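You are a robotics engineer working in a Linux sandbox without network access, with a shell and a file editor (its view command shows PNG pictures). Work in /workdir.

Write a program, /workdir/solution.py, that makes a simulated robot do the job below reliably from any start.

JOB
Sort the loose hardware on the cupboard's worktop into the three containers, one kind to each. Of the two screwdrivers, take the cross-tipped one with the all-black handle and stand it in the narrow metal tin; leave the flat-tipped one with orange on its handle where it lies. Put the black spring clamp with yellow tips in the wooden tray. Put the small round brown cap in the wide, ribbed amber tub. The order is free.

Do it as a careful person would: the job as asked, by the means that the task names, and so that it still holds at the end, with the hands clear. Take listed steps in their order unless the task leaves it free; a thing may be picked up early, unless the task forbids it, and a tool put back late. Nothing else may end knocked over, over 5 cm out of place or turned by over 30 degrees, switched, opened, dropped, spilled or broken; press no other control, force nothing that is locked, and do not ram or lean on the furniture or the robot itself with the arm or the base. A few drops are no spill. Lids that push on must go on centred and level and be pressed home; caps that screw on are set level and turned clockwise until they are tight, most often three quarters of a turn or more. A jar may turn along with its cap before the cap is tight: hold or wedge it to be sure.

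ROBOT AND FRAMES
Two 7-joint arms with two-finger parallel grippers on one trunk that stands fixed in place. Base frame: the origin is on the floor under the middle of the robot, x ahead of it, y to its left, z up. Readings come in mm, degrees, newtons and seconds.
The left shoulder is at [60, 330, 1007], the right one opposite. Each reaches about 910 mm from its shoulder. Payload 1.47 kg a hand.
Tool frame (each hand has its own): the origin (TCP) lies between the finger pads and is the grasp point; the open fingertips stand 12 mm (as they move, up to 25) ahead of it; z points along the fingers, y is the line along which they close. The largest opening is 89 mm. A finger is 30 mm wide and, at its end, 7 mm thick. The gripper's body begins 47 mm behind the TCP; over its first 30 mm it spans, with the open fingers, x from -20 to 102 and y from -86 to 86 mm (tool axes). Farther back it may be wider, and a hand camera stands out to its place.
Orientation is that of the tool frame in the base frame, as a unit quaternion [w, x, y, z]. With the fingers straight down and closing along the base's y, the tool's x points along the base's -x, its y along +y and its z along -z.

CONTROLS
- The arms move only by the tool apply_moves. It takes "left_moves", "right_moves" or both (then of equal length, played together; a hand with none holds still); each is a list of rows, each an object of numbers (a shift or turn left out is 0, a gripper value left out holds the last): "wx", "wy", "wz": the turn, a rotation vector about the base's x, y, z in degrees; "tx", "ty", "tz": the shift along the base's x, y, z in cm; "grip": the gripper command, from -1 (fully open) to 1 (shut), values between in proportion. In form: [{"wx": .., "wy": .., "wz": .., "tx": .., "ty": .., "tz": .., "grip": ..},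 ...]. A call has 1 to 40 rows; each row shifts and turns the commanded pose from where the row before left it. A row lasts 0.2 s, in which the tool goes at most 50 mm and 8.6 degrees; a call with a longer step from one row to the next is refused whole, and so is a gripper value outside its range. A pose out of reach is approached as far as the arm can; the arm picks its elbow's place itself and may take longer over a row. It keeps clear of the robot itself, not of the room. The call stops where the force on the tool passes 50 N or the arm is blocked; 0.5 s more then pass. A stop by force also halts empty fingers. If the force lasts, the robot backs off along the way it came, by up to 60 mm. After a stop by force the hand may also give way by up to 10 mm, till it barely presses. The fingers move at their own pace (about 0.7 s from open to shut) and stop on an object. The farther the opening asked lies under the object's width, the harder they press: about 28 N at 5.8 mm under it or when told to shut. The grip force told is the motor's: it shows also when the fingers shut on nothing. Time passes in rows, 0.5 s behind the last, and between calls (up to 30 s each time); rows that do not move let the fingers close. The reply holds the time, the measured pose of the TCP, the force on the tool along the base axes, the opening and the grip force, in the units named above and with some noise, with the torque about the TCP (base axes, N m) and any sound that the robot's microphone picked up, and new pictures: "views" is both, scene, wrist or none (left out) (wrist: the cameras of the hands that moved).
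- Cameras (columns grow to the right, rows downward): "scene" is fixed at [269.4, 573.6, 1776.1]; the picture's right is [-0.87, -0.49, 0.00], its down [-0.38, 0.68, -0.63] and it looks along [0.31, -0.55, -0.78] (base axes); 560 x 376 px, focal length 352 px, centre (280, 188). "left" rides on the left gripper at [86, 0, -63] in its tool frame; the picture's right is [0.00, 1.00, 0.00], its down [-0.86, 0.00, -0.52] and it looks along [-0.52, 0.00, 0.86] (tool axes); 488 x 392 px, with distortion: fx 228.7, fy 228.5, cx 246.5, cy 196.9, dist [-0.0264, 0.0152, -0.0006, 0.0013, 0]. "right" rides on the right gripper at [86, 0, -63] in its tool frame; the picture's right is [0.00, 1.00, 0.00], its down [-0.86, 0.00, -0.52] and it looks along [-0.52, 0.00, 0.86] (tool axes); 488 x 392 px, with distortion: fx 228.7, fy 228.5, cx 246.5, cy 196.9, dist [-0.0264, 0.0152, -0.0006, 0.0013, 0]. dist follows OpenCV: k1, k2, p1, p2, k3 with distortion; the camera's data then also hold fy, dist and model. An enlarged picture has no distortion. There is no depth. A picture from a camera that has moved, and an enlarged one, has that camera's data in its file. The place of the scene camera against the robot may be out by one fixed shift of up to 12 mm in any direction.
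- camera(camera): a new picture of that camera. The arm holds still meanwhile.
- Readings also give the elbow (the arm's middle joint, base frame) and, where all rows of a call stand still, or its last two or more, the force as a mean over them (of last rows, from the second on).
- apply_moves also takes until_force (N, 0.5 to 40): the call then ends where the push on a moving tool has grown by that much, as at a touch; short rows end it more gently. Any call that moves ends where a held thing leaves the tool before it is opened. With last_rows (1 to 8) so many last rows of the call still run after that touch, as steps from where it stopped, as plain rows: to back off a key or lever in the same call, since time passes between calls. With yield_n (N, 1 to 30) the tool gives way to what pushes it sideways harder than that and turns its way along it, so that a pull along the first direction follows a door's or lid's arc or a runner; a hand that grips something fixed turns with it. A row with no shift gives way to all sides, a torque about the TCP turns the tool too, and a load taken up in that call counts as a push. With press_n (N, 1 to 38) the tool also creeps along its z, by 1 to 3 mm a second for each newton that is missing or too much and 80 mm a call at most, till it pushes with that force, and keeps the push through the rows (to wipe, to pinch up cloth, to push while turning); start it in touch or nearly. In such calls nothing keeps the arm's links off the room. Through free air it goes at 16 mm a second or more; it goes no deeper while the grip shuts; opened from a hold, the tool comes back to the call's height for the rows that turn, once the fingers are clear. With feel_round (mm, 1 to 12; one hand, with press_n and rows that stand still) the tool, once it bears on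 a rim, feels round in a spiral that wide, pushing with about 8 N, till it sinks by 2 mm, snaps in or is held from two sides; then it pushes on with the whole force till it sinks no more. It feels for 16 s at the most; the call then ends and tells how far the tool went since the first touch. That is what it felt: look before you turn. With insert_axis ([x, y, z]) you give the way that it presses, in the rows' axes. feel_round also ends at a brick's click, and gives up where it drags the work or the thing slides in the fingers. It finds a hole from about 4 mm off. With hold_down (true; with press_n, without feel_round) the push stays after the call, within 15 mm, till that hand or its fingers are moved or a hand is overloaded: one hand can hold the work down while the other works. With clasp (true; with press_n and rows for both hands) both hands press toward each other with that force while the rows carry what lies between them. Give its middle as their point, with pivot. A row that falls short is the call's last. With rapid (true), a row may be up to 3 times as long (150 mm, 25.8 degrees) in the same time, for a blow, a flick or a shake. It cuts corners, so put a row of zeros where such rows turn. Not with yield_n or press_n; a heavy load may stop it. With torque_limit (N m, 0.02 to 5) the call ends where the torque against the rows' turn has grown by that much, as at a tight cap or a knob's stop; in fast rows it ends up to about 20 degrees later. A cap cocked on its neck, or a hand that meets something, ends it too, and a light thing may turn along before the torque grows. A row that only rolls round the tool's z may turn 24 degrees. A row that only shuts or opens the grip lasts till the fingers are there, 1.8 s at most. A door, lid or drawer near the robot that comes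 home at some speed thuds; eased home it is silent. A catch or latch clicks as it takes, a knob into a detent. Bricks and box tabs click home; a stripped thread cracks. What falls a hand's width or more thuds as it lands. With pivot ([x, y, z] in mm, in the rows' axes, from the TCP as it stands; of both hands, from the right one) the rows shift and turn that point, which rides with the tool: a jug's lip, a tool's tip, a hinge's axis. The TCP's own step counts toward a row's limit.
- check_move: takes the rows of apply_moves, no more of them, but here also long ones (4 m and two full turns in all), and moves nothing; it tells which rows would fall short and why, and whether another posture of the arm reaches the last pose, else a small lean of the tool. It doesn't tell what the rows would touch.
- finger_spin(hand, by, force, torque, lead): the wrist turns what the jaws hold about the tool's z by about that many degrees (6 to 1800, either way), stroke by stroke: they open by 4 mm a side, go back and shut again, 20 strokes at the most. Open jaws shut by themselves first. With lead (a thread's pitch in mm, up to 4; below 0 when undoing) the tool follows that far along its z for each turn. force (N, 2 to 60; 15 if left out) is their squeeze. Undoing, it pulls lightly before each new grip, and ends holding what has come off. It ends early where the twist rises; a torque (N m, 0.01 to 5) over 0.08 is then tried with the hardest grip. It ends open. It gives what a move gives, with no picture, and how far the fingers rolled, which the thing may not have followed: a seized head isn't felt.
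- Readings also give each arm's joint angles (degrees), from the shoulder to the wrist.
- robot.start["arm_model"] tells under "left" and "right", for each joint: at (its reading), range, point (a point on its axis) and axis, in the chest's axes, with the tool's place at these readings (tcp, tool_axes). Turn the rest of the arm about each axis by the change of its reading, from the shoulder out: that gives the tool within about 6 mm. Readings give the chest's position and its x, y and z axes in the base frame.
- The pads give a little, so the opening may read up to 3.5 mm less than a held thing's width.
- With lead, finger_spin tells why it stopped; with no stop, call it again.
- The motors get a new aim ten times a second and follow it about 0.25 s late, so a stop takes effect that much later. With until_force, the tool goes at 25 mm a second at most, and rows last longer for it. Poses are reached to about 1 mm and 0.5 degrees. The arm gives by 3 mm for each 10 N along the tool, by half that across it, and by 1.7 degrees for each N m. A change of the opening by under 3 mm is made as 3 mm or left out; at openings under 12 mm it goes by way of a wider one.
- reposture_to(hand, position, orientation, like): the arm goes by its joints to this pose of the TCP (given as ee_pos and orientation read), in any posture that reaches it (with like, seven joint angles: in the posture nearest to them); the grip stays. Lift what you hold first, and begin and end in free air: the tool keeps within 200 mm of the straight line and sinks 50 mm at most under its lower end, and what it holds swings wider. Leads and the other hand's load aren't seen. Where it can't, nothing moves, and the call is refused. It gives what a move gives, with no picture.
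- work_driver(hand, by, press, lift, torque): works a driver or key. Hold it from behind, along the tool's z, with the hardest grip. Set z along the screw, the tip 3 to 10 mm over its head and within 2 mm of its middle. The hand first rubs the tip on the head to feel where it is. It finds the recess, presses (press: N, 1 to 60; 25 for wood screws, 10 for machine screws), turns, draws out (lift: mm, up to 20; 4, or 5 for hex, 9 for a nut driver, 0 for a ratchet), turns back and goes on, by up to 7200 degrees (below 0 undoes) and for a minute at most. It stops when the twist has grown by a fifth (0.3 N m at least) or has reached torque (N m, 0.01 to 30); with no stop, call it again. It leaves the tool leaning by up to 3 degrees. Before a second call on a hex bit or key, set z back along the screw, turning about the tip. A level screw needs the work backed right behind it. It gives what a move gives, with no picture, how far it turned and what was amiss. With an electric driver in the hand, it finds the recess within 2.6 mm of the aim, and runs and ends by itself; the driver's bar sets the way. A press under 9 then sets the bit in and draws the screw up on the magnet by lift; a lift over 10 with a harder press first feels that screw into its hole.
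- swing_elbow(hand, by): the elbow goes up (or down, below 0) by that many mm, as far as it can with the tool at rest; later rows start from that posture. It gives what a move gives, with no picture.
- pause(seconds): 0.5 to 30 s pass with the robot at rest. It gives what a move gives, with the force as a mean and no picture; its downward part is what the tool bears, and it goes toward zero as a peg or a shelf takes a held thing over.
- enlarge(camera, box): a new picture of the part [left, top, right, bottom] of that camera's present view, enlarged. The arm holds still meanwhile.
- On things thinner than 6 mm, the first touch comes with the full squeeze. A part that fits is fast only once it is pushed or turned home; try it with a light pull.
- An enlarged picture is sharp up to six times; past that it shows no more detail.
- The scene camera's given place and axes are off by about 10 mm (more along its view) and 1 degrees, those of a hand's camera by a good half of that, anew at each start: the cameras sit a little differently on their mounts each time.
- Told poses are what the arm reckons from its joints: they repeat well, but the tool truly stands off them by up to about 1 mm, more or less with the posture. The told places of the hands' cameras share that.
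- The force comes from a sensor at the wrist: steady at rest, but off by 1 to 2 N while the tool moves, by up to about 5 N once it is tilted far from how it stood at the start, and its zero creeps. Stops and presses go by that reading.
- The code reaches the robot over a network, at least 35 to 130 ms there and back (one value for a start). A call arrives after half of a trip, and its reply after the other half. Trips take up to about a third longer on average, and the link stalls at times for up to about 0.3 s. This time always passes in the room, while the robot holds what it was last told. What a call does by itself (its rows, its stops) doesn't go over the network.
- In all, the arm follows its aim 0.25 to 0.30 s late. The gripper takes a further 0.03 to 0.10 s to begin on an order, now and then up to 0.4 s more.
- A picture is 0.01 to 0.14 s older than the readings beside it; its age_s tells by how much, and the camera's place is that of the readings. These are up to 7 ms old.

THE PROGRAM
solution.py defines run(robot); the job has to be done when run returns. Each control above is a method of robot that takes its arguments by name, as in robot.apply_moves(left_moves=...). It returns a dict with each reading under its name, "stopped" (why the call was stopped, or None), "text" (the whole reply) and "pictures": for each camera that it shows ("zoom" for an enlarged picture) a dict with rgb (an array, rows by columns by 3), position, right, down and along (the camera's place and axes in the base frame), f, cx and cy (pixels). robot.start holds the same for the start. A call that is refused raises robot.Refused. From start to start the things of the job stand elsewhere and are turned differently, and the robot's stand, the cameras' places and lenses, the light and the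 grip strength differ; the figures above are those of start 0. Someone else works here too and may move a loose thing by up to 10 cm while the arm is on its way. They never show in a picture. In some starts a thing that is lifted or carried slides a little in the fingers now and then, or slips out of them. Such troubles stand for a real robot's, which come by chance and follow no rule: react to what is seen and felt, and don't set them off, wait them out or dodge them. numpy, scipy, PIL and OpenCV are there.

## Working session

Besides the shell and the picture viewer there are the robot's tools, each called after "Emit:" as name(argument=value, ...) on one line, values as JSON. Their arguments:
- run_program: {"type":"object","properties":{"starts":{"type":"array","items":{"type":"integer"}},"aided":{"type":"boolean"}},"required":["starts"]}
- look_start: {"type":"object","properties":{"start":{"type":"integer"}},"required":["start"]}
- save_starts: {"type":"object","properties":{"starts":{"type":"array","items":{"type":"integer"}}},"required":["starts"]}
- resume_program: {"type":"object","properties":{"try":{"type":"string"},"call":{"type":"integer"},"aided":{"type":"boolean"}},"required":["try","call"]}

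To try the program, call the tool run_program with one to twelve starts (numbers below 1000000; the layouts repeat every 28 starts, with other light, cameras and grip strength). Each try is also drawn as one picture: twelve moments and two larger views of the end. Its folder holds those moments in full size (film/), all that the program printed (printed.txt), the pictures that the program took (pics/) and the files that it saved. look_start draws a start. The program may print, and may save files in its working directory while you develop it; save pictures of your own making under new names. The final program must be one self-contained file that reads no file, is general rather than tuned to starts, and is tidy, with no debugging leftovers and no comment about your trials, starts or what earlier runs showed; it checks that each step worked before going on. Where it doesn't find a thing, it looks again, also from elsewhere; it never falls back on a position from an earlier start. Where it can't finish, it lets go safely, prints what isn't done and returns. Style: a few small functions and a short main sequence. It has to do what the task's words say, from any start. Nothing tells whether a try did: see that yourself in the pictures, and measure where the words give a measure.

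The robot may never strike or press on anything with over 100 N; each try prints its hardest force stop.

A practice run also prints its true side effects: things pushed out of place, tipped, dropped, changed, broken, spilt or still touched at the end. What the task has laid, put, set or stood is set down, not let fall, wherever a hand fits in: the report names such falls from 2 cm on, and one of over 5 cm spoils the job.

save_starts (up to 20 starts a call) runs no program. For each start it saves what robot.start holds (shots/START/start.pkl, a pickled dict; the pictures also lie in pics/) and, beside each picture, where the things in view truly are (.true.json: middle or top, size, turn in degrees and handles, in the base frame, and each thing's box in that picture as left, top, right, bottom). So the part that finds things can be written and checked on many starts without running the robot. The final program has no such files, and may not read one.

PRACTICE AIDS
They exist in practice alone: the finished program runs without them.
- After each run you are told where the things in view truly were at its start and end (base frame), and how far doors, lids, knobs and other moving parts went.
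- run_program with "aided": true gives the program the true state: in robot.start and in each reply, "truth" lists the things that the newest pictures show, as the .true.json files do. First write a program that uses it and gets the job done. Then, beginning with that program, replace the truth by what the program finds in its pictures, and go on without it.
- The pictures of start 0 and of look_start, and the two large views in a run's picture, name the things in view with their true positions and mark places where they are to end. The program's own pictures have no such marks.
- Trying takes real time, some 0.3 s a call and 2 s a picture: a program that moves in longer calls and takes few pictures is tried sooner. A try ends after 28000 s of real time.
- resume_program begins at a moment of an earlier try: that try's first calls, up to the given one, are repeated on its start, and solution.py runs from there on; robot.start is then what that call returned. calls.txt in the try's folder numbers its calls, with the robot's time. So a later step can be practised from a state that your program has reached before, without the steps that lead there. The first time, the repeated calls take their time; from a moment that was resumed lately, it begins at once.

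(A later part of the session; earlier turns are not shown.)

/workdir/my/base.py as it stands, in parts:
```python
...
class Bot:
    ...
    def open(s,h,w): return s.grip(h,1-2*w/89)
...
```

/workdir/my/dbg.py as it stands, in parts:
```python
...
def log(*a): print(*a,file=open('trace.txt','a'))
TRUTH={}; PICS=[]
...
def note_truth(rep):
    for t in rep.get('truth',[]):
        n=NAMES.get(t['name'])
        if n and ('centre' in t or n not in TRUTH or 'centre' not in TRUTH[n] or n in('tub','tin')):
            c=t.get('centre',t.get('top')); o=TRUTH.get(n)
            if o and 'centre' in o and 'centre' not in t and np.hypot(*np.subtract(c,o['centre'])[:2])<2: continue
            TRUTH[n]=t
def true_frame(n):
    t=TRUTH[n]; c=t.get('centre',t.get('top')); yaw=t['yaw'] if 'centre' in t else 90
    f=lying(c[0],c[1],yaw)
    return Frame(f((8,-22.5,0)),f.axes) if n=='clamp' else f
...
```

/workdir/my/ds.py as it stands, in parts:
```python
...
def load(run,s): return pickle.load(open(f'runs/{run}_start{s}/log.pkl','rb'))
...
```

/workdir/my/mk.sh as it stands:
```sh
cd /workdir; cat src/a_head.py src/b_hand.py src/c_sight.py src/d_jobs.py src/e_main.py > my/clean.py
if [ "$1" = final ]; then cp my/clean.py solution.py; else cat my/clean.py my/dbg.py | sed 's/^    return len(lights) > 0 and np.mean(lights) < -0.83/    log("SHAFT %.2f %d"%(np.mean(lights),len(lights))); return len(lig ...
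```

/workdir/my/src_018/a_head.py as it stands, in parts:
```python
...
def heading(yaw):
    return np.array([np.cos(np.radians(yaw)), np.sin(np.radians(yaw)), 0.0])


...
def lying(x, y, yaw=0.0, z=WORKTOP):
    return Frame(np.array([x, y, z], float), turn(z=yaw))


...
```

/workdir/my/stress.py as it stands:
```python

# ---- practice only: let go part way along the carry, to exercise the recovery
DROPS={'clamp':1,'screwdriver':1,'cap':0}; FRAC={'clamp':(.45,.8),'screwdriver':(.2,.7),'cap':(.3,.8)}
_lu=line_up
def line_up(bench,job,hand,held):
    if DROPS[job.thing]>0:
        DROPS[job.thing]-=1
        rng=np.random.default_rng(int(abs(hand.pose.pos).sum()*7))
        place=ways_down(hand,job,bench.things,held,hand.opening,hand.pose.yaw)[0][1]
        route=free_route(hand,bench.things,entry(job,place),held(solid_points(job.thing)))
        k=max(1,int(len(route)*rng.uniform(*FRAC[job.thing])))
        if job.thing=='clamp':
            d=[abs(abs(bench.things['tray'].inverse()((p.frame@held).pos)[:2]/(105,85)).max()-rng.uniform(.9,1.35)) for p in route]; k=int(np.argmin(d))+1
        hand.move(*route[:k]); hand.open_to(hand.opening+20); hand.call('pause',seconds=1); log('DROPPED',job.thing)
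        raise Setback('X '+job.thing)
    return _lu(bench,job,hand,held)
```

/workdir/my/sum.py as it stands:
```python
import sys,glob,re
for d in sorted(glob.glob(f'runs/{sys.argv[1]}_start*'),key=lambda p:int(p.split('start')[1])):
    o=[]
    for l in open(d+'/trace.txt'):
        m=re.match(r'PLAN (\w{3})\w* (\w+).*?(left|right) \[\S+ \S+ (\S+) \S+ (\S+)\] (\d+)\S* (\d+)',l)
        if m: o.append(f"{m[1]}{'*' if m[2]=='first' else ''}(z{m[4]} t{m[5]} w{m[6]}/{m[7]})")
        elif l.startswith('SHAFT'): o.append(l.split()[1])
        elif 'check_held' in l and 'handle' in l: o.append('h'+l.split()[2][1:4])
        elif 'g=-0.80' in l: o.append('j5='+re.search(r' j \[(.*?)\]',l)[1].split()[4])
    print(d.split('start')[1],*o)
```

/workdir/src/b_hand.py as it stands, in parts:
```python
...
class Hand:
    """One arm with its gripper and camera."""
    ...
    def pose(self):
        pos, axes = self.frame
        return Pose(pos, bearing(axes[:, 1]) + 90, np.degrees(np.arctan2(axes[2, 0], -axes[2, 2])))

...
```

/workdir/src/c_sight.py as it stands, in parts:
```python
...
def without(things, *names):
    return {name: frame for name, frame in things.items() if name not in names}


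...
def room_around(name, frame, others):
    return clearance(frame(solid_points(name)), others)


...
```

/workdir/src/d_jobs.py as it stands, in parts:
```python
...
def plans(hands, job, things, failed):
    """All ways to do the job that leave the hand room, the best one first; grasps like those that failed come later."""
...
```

```bash
cd /workdir && sh my/mk.sh && cat my/t4.py | head -30
```

```text
1117 my/clean.py
import sys,json,pickle,time;sys.path.insert(0,'.')
import solution as S, numpy as np
for s in range(28):
    S.TRUTH.clear()
    for k in (s,s+28):
      try:
        for c in ['left','right','scene']: S.note_truth({'truth':json.load(open(f'shots/{k}/pics/000_{c}.true.json'))['things']})
      except FileNotFoundError: pass
    if s<12: S.note_truth({'truth':list(pickle.load(open(f'runs/005_start{s}/log.pkl','rb'))[-1]['truth'].values())})
    if 'tub' not in S.TRUTH: S.TRUTH['tub']=dict(top=[790,-260,862],yaw=0)
    things={n:S.true_frame(n) for n in S.TRUTH}
    hands=[S.Hand(None,h,{}) for h in('left','right')]; o=[]
    t=time.time()
    for job in S.JOBS:
        P=S.plans(hands,job,things)
        if P: p=P[0]; o.append(f"{len(P)} {p.hand.side[0]} t{p.grasp.pose.tilt:.0f} w{p.grasp.width} >t{p.place.tilt:3.0f} s{p.hand.stretch(S.entry(job,p.place)):.0f}")
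        else: o.append('NONE')
        things.pop(job.thing)
    print(s,' | '.join(o),round(time.time()-t,1))
```

```bash
cd /workdir && cat > my/t4b.py <<'EOF'
# planner on the layouts, and with the loose things thrown at random over the free worktop
exec(open('my/t4.py').read().split('for s in range')[0])
import collections
rng=np.random.default_rng(int(sys.argv[1])); stat=collections.Counter(); bad=[]
for s in range(int(sys.argv[1]),28,2):
    S.TRUTH.clear()
    for k in (s,s+28):
      try:
        for c in ['left','right','scene']: S.note_truth({'truth':json.load(open(f'shots/{k}/pics/000_{c}.true.json'))['things']})
      except FileNotFoundError: pass
    if s<12: S.note_truth({'truth':list(pickle.load(open(f'runs/005_start{s}/log.pkl','rb'))[-1]['truth'].values())})
    if 'tub' not in S.TRUTH: S.TRUTH['tub']=dict(top=[790,-260,862],yaw=0)
    things={n:S.true_frame(n) for n in S.TRUTH}
    hands=[S.Hand(None,h,{}) for h in('left','right')]
    for job in S.JOBS:
        P=S.plans(hands,job,things,[]); stat[job.thing,'first',bool(P)]+=1
        if P and job.thing=='screwdriver': stat['tilt',round(P[0].grasp.pose.tilt)]+=1
        f=things[job.thing]; n=0
        while n<8:
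            g=S.lying(*(f.pos+rng.uniform(45,100)*S.heading(rng.uniform(0,360)))[:2],f.yaw+rng.uniform(-60,60))
            if S.room_around(job.thing,g,S.without(things,job.thing))<2 or g.pos[0]<things['tin'].pos[0]-220: continue
            n+=1; T={**things,job.thing:g,'first place':f}
            r='direct' if S.plans(hands,job,T,[]) else 'moved' if S.plans(hands,job._replace(container='first place',grasps=job.other_grasps,places=S.worktop_places),T,[]) else 'NONE'
            stat[job.thing,r]+=1
            if r=='NONE': bad.append((s,job.thing,(g.pos-things['tin'].pos)[:2].round().tolist(),round(g.yaw),round(S.room_around(job.thing,g,S.without(things,job.thing)))))
        things.pop(job.thing)
print(sorted(stat.items(),key=str)); print(bad)
EOF
OMP_NUM_THREADS=1 python my/t4b.py 0 > my/o1.txt & OMP_NUM_THREADS=1 python my/t4b.py 1 > my/o2.txt; wait; cat my/o1.txt my/o2.txt; rm -f trace.txt
```

```text
[(('cap', 'direct'), 112), (('cap', 'first', True), 14), (('clamp', 'direct'), 112), (('clamp', 'first', True), 14), (('screwdriver', 'direct'), 109), (('screwdriver', 'first', True), 14), (('screwdriver', 'moved'), 3), (('tilt', -16), 14)]
[]
[(('cap', 'direct'), 112), (('cap', 'first', True), 14), (('clamp', 'direct'), 112), (('clamp', 'first', True), 14), (('screwdriver', 'direct'), 104), (('screwdriver', 'first', True), 14), (('screwdriver', 'moved'), 8), (('tilt', -16), 14)]
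[]
```

```bash
cd /workdir && sh my/mk.sh && cat my/stress.py >> solution.py
```

```text
1117 my/clean.py
```

Emit:
run_program(starts=[12,13,20,11,7,19,21,25], aided=true)

```text
start 12: the program ran to its end; ended at 499 s after 352 calls; force stops 0; side effects: none; picture: runs/019_start12/film.png
truly, at the start (base frame, mm): cross screwdriver middle [460.0, -10.0, 865.0], turned -99.0 degrees; swab tin top [643.0, -50.0, 853.0], turned 90.0 degrees; spring clamp middle [420.0, 271.0, 864.0], turned -62.0 degrees; wooden tray top [663.0, 130.0, 858.0], turned 88.0 degrees; lid middle [523.0, -200.0, 858.0], turned 90.0 degrees; wax tub top [767.0, -292.0, 862.0], turned 103.0 degrees; wooden tray middle [663.0, 130.0, 875.0], turned 90.0 degrees; swab tin middle [643.0, -50.0, 900.0], turned 90.0 degrees
truly, at the end (base frame, mm): cross screwdriver middle [637.0, -52.0, 955.0], turned -153.0 degrees; swab tin top [643.0, -50.0, 853.0], turned 90.0 degrees; spring clamp middle [673.0, 132.0, 871.0], turned -89.0 degrees; wooden tray top [663.0, 130.0, 858.0], turned 88.0 degrees; lid middle [791.0, -290.0, 870.0], turned 93.0 degrees; wax tub top [769.0, -292.0, 862.0], turned 103.0 degrees; teaspoon middle [500.0, -550.0, 857.0], turned 170.0 degrees
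truly, parts that move: left glue cupboard door turns from 0 (shut) to 108 (open) degrees: 0 at the start, 0 to 0 on the way, 0 at the end; right glue cupboard door turns from 0 (shut) to 108 (open) degrees: 0 at the start, 0 to 0 on the way, 0 at the end
sb: X clamp
sb: X screwdriver

start 13: the program ran to its end; ended at 424 s after 280 calls; force stops 0; side effects: none; picture: runs/019_start13/film.png
truly, at the start (base frame, mm): cross screwdriver middle [484.0, -94.0, 865.0], turned -120.0 degrees; swab tin top [640.0, -111.0, 853.0], turned 90.0 degrees; spring clamp middle [479.0, 261.0, 863.0], turned 31.0 degrees; wooden tray top [660.0, 69.0, 858.0], turned 88.0 degrees; lid middle [520.0, -261.0, 858.0], turned 90.0 degrees; wax tub top [781.0, -287.0, 862.0], turned 4.0 degrees
truly, at the end (base frame, mm): cross screwdriver middle [631.0, -113.0, 955.0], turned -149.0 degrees; swab tin top [640.0, -111.0, 853.0], turned 90.0 degrees; spring clamp middle [680.0, 68.0, 871.0], turned -92.0 degrees; wooden tray top [660.0, 69.0, 858.0], turned 88.0 degrees; lid middle [805.0, -283.0, 870.0], turned 93.0 degrees; wax tub top [782.0, -287.0, 862.0], turned 4.0 degrees; teaspoon middle [550.0, -550.0, 857.0], turned 170.0 degrees
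truly, parts that move: left glue cupboard door turns from 0 (shut) to 108 (open) degrees: 0 at the start, 0 to 0 on the way, 0 at the end; right glue cupboard door turns from 0 (shut) to 108 (open) degrees: 0 at the start, 0 to 0 on the way, 0 at the end
sb: X clamp
sb: X screwdriver

start 20: the program ran to its end; ended at 418 s after 296 calls; force stops 0; side effects: none; picture: runs/019_start20/film.png
truly, at the start (base frame, mm): cross screwdriver middle [515.0, 0.0, 865.0], turned 84.0 degrees; swab tin top [640.0, -65.0, 853.0], turned 90.0 degrees; spring clamp middle [474.0, 248.0, 863.0], turned -46.0 degrees; wooden tray top [660.0, 115.0, 858.0], turned 88.0 degrees; lid middle [520.0, -215.0, 858.0], turned 90.0 degrees; wax tub top [799.0, -323.0, 862.0], turned -73.0 degrees; swab tin middle [640.0, -65.0, 900.0], turned 90.0 degrees
truly, at the end (base frame, mm): cross screwdriver middle [638.0, -67.0, 955.0], turned -119.0 degrees; swab tin top [641.0, -65.0, 853.0], turned 90.0 degrees; spring clamp middle [683.0, 114.0, 871.0], turned -89.0 degrees; wooden tray top [660.0, 115.0, 858.0], turned 88.0 degrees; lid middle [828.0, -323.0, 870.0], turned 91.0 degrees; wax tub top [801.0, -323.0, 862.0], turned -73.0 degrees
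truly, parts that move: left glue cupboard door turns from 0 (shut) to 108 (open) degrees: 0 at the start, 0 to 0 on the way, 0 at the end; right glue cupboard door turns from 0 (shut) to 108 (open) degrees: 0 at the start, 0 to 0 on the way, 0 at the end
sb: fingers met something on their
sb: slip
sb: X screwdriver

start 11: the program ran to its end; ended at 521 s after 356 calls; force stops 0; side effects: none; picture: runs/019_start11/film.png
truly, at the start (base frame, mm): cross screwdriver middle [463.0, 48.0, 865.0], turned 83.0 degrees; swab tin top [590.0, -36.0, 853.0], turned 90.0 degrees; spring clamp middle [438.0, 316.0, 864.0], turned -163.0 degrees; wooden tray top [610.0, 144.0, 858.0], turned 88.0 degrees; lid middle [470.0, -186.0, 858.0], turned 90.0 degrees; swab tin middle [590.0, -36.0, 900.0], turned 90.0 degrees; wooden tray middle [610.0, 144.0, 875.0], turned 90.0 degrees
truly, at the end (base frame, mm): cross screwdriver middle [588.0, -34.0, 955.0], turned 83.0 degrees; swab tin top [591.0, -38.0, 853.0], turned 89.0 degrees; spring clamp middle [587.0, 144.0, 871.0], turned 91.0 degrees; wooden tray top [610.0, 144.0, 858.0], turned 88.0 degrees; lid middle [830.0, -339.0, 870.0], turned 98.0 degrees; teaspoon middle [500.0, -600.0, 857.0], turned 170.0 degrees
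truly, parts that move: right glue cupboard door turns from 0 (shut) to 108 (open) degrees: 0 at the start, 0 to 0 on the way, 0 at the end; left glue cupboard door turns from 0 (shut) to 108 (open) degrees: 0 at the start, 0 to 0 on the way, 0 at the end
sb: X clamp
sb: X screwdriver

start 7: the program ran to its end; ended at 552 s after 391 calls; force stops 0; side effects: none; picture: runs/019_start7/film.png
truly, at the start (base frame, mm): cross screwdriver middle [396.0, -206.0, 865.0], turned 96.0 degrees; swab tin top [590.0, -152.0, 853.0], turned 90.0 degrees; spring clamp middle [532.0, 208.0, 863.0], turned 4.0 degrees; wooden tray top [610.0, 28.0, 858.0], turned 88.0 degrees; lid middle [470.0, -302.0, 858.0], turned 90.0 degrees; wax tub top [630.0, -312.0, 862.0], turned 90.0 degrees; wooden tray middle [610.0, 28.0, 875.0], turned 90.0 degrees; swab tin middle [590.0, -152.0, 900.0], turned 90.0 degrees; amber glue tub middle [630.0, -312.0, 907.0], turned 90.0 degrees
truly, at the end (base frame, mm): cross screwdriver middle [588.0, -149.0, 955.0], turned 147.0 degrees; swab tin top [593.0, -151.0, 853.0], turned 88.0 degrees; spring clamp middle [639.0, 29.0, 871.0], turned -87.0 degrees; wooden tray top [610.0, 28.0, 858.0], turned 88.0 degrees; lid middle [653.0, -313.0, 870.0], turned 82.0 degrees; wax tub top [632.0, -312.0, 862.0], turned 90.0 degrees; teaspoon middle [500.0, -550.0, 857.0], turned 170.0 degrees; amber glue tub middle [632.0, -312.0, 907.0], turned 90.0 degrees
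truly, parts that move: left glue cupboard door turns from 0 (shut) to 108 (open) degrees: 0 at the start, 0 to 0 on the way, 0 at the end; right glue cupboard door turns from 0 (shut) to 108 (open) degrees: 0 at the start, 0 to 0 on the way, 0 at the end
sb: X clamp
sb: slip
sb: X screwdriver

start 19: the program ran to its end; ended at 485 s after 336 calls; force stops 0; side effects: none; picture: runs/019_start19/film.png
truly, at the start (base frame, mm): cross screwdriver middle [425.0, 70.0, 865.0], turned 77.0 degrees; swab tin top [590.0, -30.0, 853.0], turned 90.0 degrees; spring clamp middle [535.0, 404.0, 863.0], turned 81.0 degrees; wooden tray top [610.0, 150.0, 858.0], turned 88.0 degrees; lid middle [470.0, -180.0, 858.0], turned 90.0 degrees; wax tub top [728.0, -253.0, 862.0], turned -70.0 degrees; swab tin middle [590.0, -30.0, 900.0], turned 90.0 degrees; wooden tray middle [610.0, 150.0, 875.0], turned 90.0 degrees
truly, at the end (base frame, mm): cross screwdriver middle [588.0, -28.0, 955.0], turned 156.0 degrees; swab tin top [590.0, -30.0, 853.0], turned 90.0 degrees; spring clamp middle [582.0, 153.0, 871.0], turned 91.0 degrees; wooden tray top [610.0, 150.0, 858.0], turned 88.0 degrees; lid middle [753.0, -248.0, 870.0], turned -173.0 degrees; wax tub top [729.0, -253.0, 862.0], turned -70.0 degrees; teaspoon middle [500.0, -500.0, 857.0], turned 170.0 degrees
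truly, parts that move: right glue cupboard door turns from 0 (shut) to 108 (open) degrees: 0 at the start, 0 to 0 on the way, 0 at the end
sb: X clamp
sb: slip
sb: X screwdriver

start 21: the program ran to its end; ended at 405 s after 267 calls; force stops 0; side effects: none; picture: runs/019_start21/film.png
truly, at the start (base frame, mm): cross screwdriver middle [465.0, -70.0, 865.0], turned -75.0 degrees; swab tin top [693.0, 0.0, 853.0], turned 90.0 degrees; spring clamp middle [626.0, 328.0, 863.0], turned 175.0 degrees; wooden tray top [713.0, 180.0, 858.0], turned 88.0 degrees; lid middle [573.0, -150.0, 858.0], turned 90.0 degrees; wax tub top [759.0, -239.0, 862.0], turned -75.0 degrees
truly, at the end (base frame, mm): cross screwdriver middle [686.0, -1.0, 955.0], turned -153.0 degrees; swab tin top [693.0, 1.0, 853.0], turned 90.0 degrees; spring clamp middle [724.0, 184.0, 871.0], turned 90.0 degrees; wooden tray top [713.0, 180.0, 858.0], turned 88.0 degrees; lid middle [783.0, -235.0, 870.0], turned 98.0 degrees; wax tub top [760.0, -239.0, 862.0], turned -75.0 degrees; teaspoon middle [550.0, -500.0, 857.0], turned 170.0 degrees
truly, parts that move: right glue cupboard door turns from 0 (shut) to 108 (open) degrees: 0 at the start, 0 to 0 on the way, 0 at the end
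sb: X clamp
sb: X screwdriver

start 25: the program ran to its end; ended at 515 s after 362 calls; force stops 0; side effects: none; picture: runs/019_start25/film.png
truly, at the start (base frame, mm): cross screwdriver middle [431.0, -64.0, 865.0], turned 58.0 degrees; swab tin top [590.0, -93.0, 853.0], turned 90.0 degrees; spring clamp middle [434.0, 162.0, 863.0], turned -175.0 degrees; wooden tray top [610.0, 87.0, 858.0], turned 88.0 degrees; lid middle [470.0, -243.0, 858.0], turned 90.0 degrees; wax tub top [630.0, -253.0, 862.0], turned 90.0 degrees; swab tin middle [590.0, -93.0, 900.0], turned 90.0 degrees; amber glue tub middle [630.0, -253.0, 907.0], turned 90.0 degrees; wooden tray middle [610.0, 87.0, 875.0], turned 90.0 degrees
truly, at the end (base frame, mm): cross screwdriver middle [582.0, -96.0, 955.0], turned -155.0 degrees; swab tin top [590.0, -93.0, 853.0], turned 90.0 degrees; spring clamp middle [568.0, 77.0, 871.0], turned 88.0 degrees; wooden tray top [610.0, 87.0, 858.0], turned 88.0 degrees; lid middle [653.0, -247.0, 870.0], turned 55.0 degrees; wax tub top [631.0, -253.0, 862.0], turned 90.0 degrees; teaspoon middle [500.0, -500.0, 857.0], turned 170.0 degrees
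truly, parts that move: left glue cupboard door turns from 0 (shut) to 108 (open) degrees: 0 at the start, 0 to 0 on the way, 0 at the end; right glue cupboard door turns from 0 (shut) to 108 (open) degrees: 0 at the start, 0 to 0 on the way, 0 at the end
sb: X clamp
sb: X screwdriver
```

```bash
cd /workdir && python my/sum.py 019; grep -l blocked runs/019*/trace.txt
```

```text
7 cla(z878 t36 w58/68) cla(z880 t12 w20/46) cap(z880 t17 w38/56) cap(z880 t17 w38/64) scr(z880 t-16 w6/32) -0.29 scr*(z880 t0 w32/58) -0.27 scr(z880 t-16 w6/32) h.87 j5=4 -1.33
11 cla(z876 t12 w58/84) j5=10 cla(z905 t12 w58/84) cap(z880 t21 w38/64) scr(z880 t-16 w6/32) -0.41 scr*(z877 t0 w32/58) -0.43 scr(z880 t-16 w6/32) h.94 j5=-3 -1.37
12 cla(z876 t12 w58/84) j5=19 cla(z924 t12 w58/84) cap(z880 t17 w38/64) scr(z880 t-16 w6/32) -0.46 scr*(z876 t0 w32/58) -0.45 scr(z880 t-16 w6/32) h.79 j5=12 -1.39
13 cla(z876 t12 w58/84) cla(z904 t12 w24/50) cap(z880 t17 w38/64) scr(z880 t-16 w6/32) -0.32 scr(z880 t-16 w6/32) h.59 j5=0 -1.25
19 cla(z876 t12 w58/84) cla(z902 t36 w58/84) cap(z880 t17 w38/64) cap(z880 t17 w38/56) scr(z880 t-16 w6/32) -0.36 scr(z880 t-16 w6/32) h.87 j5=-2 -1.63
20 cla(z876 t12 w58/84) cla(z876 t12 w58/84) cla(z876 t12 w58/84) cap(z880 t21 w38/64) scr(z880 t-16 w6/32) -0.44 scr(z906 t2 w6/32) h.85 j5=-6 -1.39
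21 cla(z876 t12 w58/84) j5=7 cla(z876 t12 w58/84) cap(z880 t17 w38/64) scr(z880 t-16 w6/32) -0.39 scr(z880 t-16 w6/32) h.86 j5=-2 -1.26
25 cla(z876 t12 w58/84) j5=9 cla(z916 t36 w58/84) cap(z880 t17 w38/64) scr(z880 t-16 w6/32) -0.27 scr*(z874 t0 w32/58) -0.27 scr(z880 t-16 w6/32) h.74 j5=7 -1.20
```

```bash
cd /workdir && sh my/mk.sh final && wc -l solution.py && python3 -m pyflakes solution.py 2>&1 | head; sed -n 1,330p solution.py
```

```text
1117 my/clean.py
1117 solution.py
python3.13: No module named pyflakes
"""Sort a screwdriver, a spring clamp and a cap into their tin, tray and tub.

Lengths are in mm and angles in degrees, in the robot's base frame unless said otherwise.
"""
from collections import defaultdict, namedtuple
from contextlib import suppress
from itertools import combinations, cycle, product

import cv2
import numpy as np
from scipy import ndimage
from scipy.optimize import least_squares, minimize
from scipy.spatial.transform import Rotation

WORKTOP = 850.0
UP = np.array([0.0, 0.0, 1.0])


class Setback(Exception):
    """A step did not work; the worktop has to be looked at again."""


class NoWay(Setback):
    """The arm cannot get there, and has not moved."""


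# ---------------------------------------------------------------- geometry

def wrap(angle):
    return (angle + 180) % 360 - 180


def heading(yaw):
    return np.array([np.cos(np.radians(yaw)), np.sin(np.radians(yaw)), 0.0])


def bearing(vector):
    return np.degrees(np.arctan2(vector[1], vector[0]))


def turn(x=0.0, y=0.0, z=0.0):
    return Rotation.from_euler("xyz", [x, y, z], degrees=True).as_matrix()


class Frame(namedtuple("Frame", "pos axes")):
    """Place and orientation of a rigid body."""

    def __call__(self, points):
        return np.asarray(points) @ self.axes.T + self.pos

    def __matmul__(self, other):
        return Frame(self(other.pos), self.axes @ other.axes)

    def inverse(self):
        return Frame(-self.axes.T @ self.pos, self.axes.T)

    @property
    def yaw(self):
        return bearing(self.axes[:, 0])

    @property
    def pitch(self):
        return np.degrees(np.arcsin(self.axes[2, 0]))

    @property
    def roll(self):
        return np.degrees(np.arcsin(self.axes[2, 1]))


def small_move(steps):
    """The frame given by three shifts and three turns."""
    return Frame(steps[:3], Rotation.from_rotvec(steps[3:], degrees=True).as_matrix())


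def lying(x, y, yaw=0.0, z=WORKTOP):
    return Frame(np.array([x, y, z], float), turn(z=yaw))


class Pose(namedtuple("Pose", "pos yaw tilt")):
    """A tool pose: its camera side faces yaw, and the fingers lean from straight down toward there by tilt."""

    @property
    def frame(self):
        return Frame(np.asarray(self.pos, float), turn(180, -self.tilt, self.yaw))

    def moved(self, shift):
        return self._replace(pos=np.add(self.pos, shift))

    def raised_to(self, z):
        return self.moved((z - self.pos[2]) * UP)


def line(a, b, n):
    return np.linspace(a, b, n)


def ring(radius, z, n=24):
    return np.array([radius * heading(a) + z * UP for a in np.arange(n) * 360 / n])


def mirrored(points):
    """The points and their mirror images across the x-z plane."""
    return np.vstack([points, np.multiply(points, [1, -1, 1])])


# ---------------------------------------------------------------- the hands

SHOULDER = {"left": np.array([60.0, 330.0, 1007.0]), "right": np.array([60.0, -330.0, 1007.0])}
WRIST = np.array([-76.0, 0.0, -247.0])  # centre of the wrist in the tool frame, the camera facing away from it
WRIST_REACH = 640.0
MAX_YAW = 150.0  # from the arm's own bearing; the last joint ends soon after
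POSTURE = [0, -64, -5, 135, 0, 78, -5]  # joint angles of a parked arm with its elbow up
LENS = np.array([86.0, 0.0, -63.0])
LENS_TILT = 31.0  # the tool's tilt at which its camera looks straight down
FULL_OPENING = 89.0


def finger_reach(opening):
    """How far the fingertips stand ahead of the TCP; they swing on links of 55 mm."""
    return np.sqrt(55**2 - ((opening - 18) / 2) ** 2) - 30


def finger_outline(opening):
    """Convex pieces (pad, bracket, link) of the finger on the tool's +y side, as corner points."""
    y, z = opening / 2, finger_reach(opening)
    elbow = (57 + 0.33 * opening, -38 - 0.38 * opening)
    pad = product((-15, 15), (y, y + 7), (z, z - 40))
    bracket = product((-9, 9), (y + 5, y + 14), (z - 8, z - 45))
    link = [(x, *p) for x in (-13, 13) for p in ((y, z - 42), (y + 19, z - 45), (12, -55), elbow)]
    return [np.array(list(piece), float) for piece in (pad, bracket, link)]


def hand_points(opening):
    """Points on the outside of the hand and the wrist, in the tool frame."""
    edges = [line(a, b, 5) for piece in finger_outline(opening) for a, b in combinations(piece, 2)]
    body = [line((-x, y, z), (x, y, z), 5) for x, z in ((24, -50), (32, -105), (38, -155)) for y in (0, 25, 48)]
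    box = list(product((-56,), (0, 19), (-82, -121)))
    camera = [(x, y, z) for x, z in ((70, -72), (95, -60), (112, -85)) for y in (0, 18)]
    wrist = [ring(radius, z, 12) + (x, 0, 0) for x, radius, *ends in ((0, 52, -190, -250), (-76, 64, -215, -280)) for z in ends]
    return mirrored(np.vstack(edges + body + wrist + [box, camera]))


def camera_over(x, y, z, yaw=0.0, tilt=LENS_TILT):
    """The tool pose that puts its camera at this place."""
    return Pose(np.array([x, y, z]) - turn(180, -tilt, yaw) @ LENS, yaw, tilt)


class Hand:
    """One arm with its gripper and camera."""

    def __init__(self, robot, side, readings):
        self.robot, self.side, self.readings = robot, side, readings
        self.outward = np.sign(SHOULDER[side][1])
        self.mount_error = np.zeros(6)
        self.wood_tint = None
        self.squeezing = False

    def call(self, control, **arguments):
        try:
            reply = getattr(self.robot, control)(**arguments)
        except self.robot.Refused as refusal:
            raise Setback(f"the {self.side} arm refused a call ({refusal})") from None
        self.readings.update(reply)
        return reply

    @property
    def opening(self):
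        return self.readings[self.side + "_width"]

    @property
    def holding(self):
        return self.squeezing and self.opening > 3

    @property
    def frame(self):
        w, x, y, z = self.readings[self.side + "_orientation"]
        return Frame(np.array(self.readings[self.side + "_ee_pos"]), Rotation.from_quat([x, y, z, w]).as_matrix())

    @property
    def pose(self):
        pos, axes = self.frame
        return Pose(pos, bearing(axes[:, 1]) + 90, np.degrees(np.arctan2(axes[2, 0], -axes[2, 2])))

    def parts(self):
        """Convex pieces of the fingers, the gripper's body and the arm, as they stand now."""
        fingers = [piece * (1, side, 1) for piece in finger_outline(self.opening) for side in (1, -1)]
        body = np.array(list(product((-40, 40), (-55, 55), (-62, -250))))
        return [self.frame(piece) for piece in fingers + [body]]

    def arm_bearing(self, pos):
        return bearing(np.subtract(pos, SHOULDER[self.side]))

    def twist(self, pose):
        """How far the last joint is turned from its middle, roughly."""
        return wrap(pose.yaw - self.arm_bearing(pose.frame(WRIST * UP)))

    def stretch(self, pose):
        """The distance from the shoulder to the wrist."""
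        to_axis = pose.frame(WRIST * UP) - SHOULDER[self.side]
        along = pose.frame.axes[:, 2]
        side = np.cross(np.cross(UP, heading(bearing(to_axis))), along)
        return np.linalg.norm(to_axis + abs(WRIST[0]) * side / np.linalg.norm(side))

    def reaches(self, pose):
        return abs(self.twist(pose)) < MAX_YAW and self.stretch(pose) < WRIST_REACH

    def within_reach(self, pose):
        """The pose, drawn back toward the shoulder as far as the arm needs."""
        back = -5 * heading(self.arm_bearing(pose.frame(WRIST * UP)))
        return next((p for p in (pose.moved(i * back) for i in range(60)) if self.stretch(p) < WRIST_REACH), pose)

    def between(self, a, b, step=45.0, sweep=8.0):
        """Poses from a to b; the yaw goes the way round that the last joint allows."""
        spin = self.twist(b) - self.twist(a)
        spin += wrap(b.yaw - a.yaw - spin)
        shift, lean = np.subtract(b.pos, a.pos), b.tilt - a.tilt
        n = int(np.ceil(max(np.linalg.norm(shift) / step, np.hypot(spin, lean) / sweep, 1)))
        return [Pose(a.pos + shift * t, a.yaw + spin * t, a.tilt + lean * t) for t in np.arange(1, n + 1) / n]

    def rows(self, route, **pace):
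        rows, last = [], self.frame
        for a, b in zip([self.pose, *route], route):
            for pose in self.between(a, b, **pace):
                now = pose.frame
                spin = Rotation.from_matrix(now.axes @ last.axes.T).as_rotvec(degrees=True)
                rows.append(dict(zip(("tx", "ty", "tz", "wx", "wy", "wz"), map(float, (*(now.pos - last.pos) / 10, *spin)))))
                last = now
        return rows

    def can_follow(self, *route):
        rows = self.rows(route, step=400, sweep=35)
        return "fall short" not in self.call("check_move", **{self.side + "_moves": rows[:40]})["text"]

    def follow(self, *route, until_force=None, **pace):
        """Move along the route; returns why the arm stopped early, or None."""
        rows = self.rows(route, **pace)
        guard = {"until_force": until_force} if until_force else {}
        for i in range(0, len(rows), 40):
            stopped = self.call("apply_moves", **{self.side + "_moves": rows[i:i + 40]}, **guard)["stopped"]
            if stopped:
                return stopped
        return None

    def move(self, *route, **pace):
        """Move through free air, and make sure that the tool arrives."""
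        stopped = self.follow(*route, **pace)
        (pos, axes), goal = self.frame, route[-1].frame
        if stopped or np.linalg.norm(pos - goal.pos) > 8 or np.linalg.norm(axes - goal.axes) > 0.1:
            raise Setback(f"the {self.side} hand did not arrive ({stopped or 'out of reach'})")

    def feel_toward(self, goal, force=4.0):
        """Go slowly until the goal or a touch; returns how far short of the goal the tool is."""
        for _ in range(4):
            before = self.frame.pos
            if not self.follow(goal, until_force=force, step=4.5, sweep=2) or np.linalg.norm(self.frame.pos - before) < 2:
                break
        return np.linalg.norm(self.frame.pos - goal.pos)

    def open_to(self, opening):
        if self.squeezing or abs(opening - self.opening) > 2:
            self.squeezing = opening == 0
            self.call("apply_moves", **{self.side + "_moves": [{"grip": float(max(1 - 2 * opening / FULL_OPENING, -1))}]})

    def rise(self, height=250.0):
        """Go straight up, clear of everything; a thing that has just slipped out may stop the first go."""
        for _ in range(2):
            if self.pose.pos[2] < WORKTOP + height - 25:
                self.follow(self.within_reach(self.pose.raised_to(WORKTOP + height)))

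    def park(self):
        """Go up and aside, by the joints where possible, so that elbow and wrist come back to their usual posture."""
        aside = camera_over(350, 370 * self.outward, WORKTOP + 440)
        if np.linalg.norm(self.pose.pos - aside.pos) > 10:
            self.rise(310)
            x, y, z, w = Rotation.from_matrix(aside.frame.axes).as_quat()
            try:
                self.call("reposture_to", hand=self.side, position=aside.pos.tolist(), orientation=[w, x, y, z], like=POSTURE)
            except Setback:
                self.follow(aside)


# ---------------------------------------------------------------- the things

def wall(a, b, half, height, foot=0):
    """Corner points of an upright wall from a to b with round ends."""
    return np.vstack([ring(half, z, 24 if half > 12 else 8) + (*end, 0) for end in (a, b) for z in (foot, height)])


def turned(*profile):
    """Corner points of a round part of a screwdriver, from its (x, radius) pairs."""
    return np.vstack([ring(radius, x, 12)[:, ::-1] + SHAFT_HEIGHT * UP for x, radius in profile])


def both_arms(*walls):
    return [((a, side * b), (c, side * d), *size) for (a, b), (c, d), *size in walls for side in (1, -1)]


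SHAFT_HEIGHT = 15.5
BUTT = np.array([-106.0, 0.0, SHAFT_HEIGHT])
MIDDLE = (0, 0), (0, 0)

# The room that each thing takes up, as walls in its own frame: x points to a tool's tip, z up from the worktop.
SOLIDS = {
    "tub": [(*MIDDLE, 92, 115)],
    "tray": both_arms(((-101, 81), (101, 81), 4, 50)) + [((x, -81), (x, 81), 4, 50) for x in (-101, 101)],
    "tin": [(*MIDDLE, 32, 100)],
    "clamp": both_arms(((-79, 41), (-43, 36), 8, 26), ((-60, 32), (-10, 21), 8, 26), ((-10, 21), (30, 20), 7, 26),
                       ((30, 20), (63, 2), 7, 26), ((0, 0), (0, 20), 10, 26)),
    "flat screwdriver": [((-90, 0), (-15, 0), 17, 31), ((0, 0), (96, 0), 3, 19)],
    "screwdriver": [((-90, 0), (-15, 0), 17, 31), ((0, 0), (96, 0), 3, 19)],
    "cap": [(*MIDDLE, 19, 16)],
    "standing screwdriver": [(*MIDDLE, 45, 210)],
    "first place": [],
}
FLOOR = {"tin": 3.0, "tray": 8.0, "tub": 12.0}
DEPTH = {name: SOLIDS[name][0][3] - floor for name, floor in FLOOR.items()}

# What the cameras see of each thing: convex pieces by colour.
LOOKS = {
    "tub": {"brown": [np.vstack([ring(radius, z, 32) for radius, z in ((86, 0), (91, 20), (91, 100), (86, 115))])]},
    "tray": {"brown": [np.array(list(product((-105, 105), (-85, 85), (0, 50))))]},
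    "tin": {"black": [ring(31, 100)]},
    "clamp": {"black": [wall(*w) for w in both_arms(((-72, 33), (-35, 26), 4, 20, 5), ((-40, 26), (-3, 20), 7, 20, 5),
                                                     ((-3, 20), (28, 19), 7, 20, 5), ((28, 19), (54, 12), 6, 20, 5), ((0, 11), (0, 14), 7, 18, 7))],
              "yellow": [wall(*w) for w in both_arms(((-80, 41), (-42, 37), 6, 20, 7), ((51, 3), (67, 3), 4, 21, 5))]},
    "flat screwdriver": {"orange": [turned((-108, 9), (-101, 16), (-91, 17)), turned((-27, 14), (-7, 15), (-2, 8))],
                         "black": [turned((-91, 17), (-45, 17), (-27, 14))],
                         "steel": [turned((0, 4), (98, 4))]},
    "screwdriver": {"black": [turned((-106, 9), (-98, 16), (-45, 16), (-22, 12)), turned((-22, 12), (-5, 14), (0, 8))],
                    "steel": [turned((0, 3), (98, 3))]},
```

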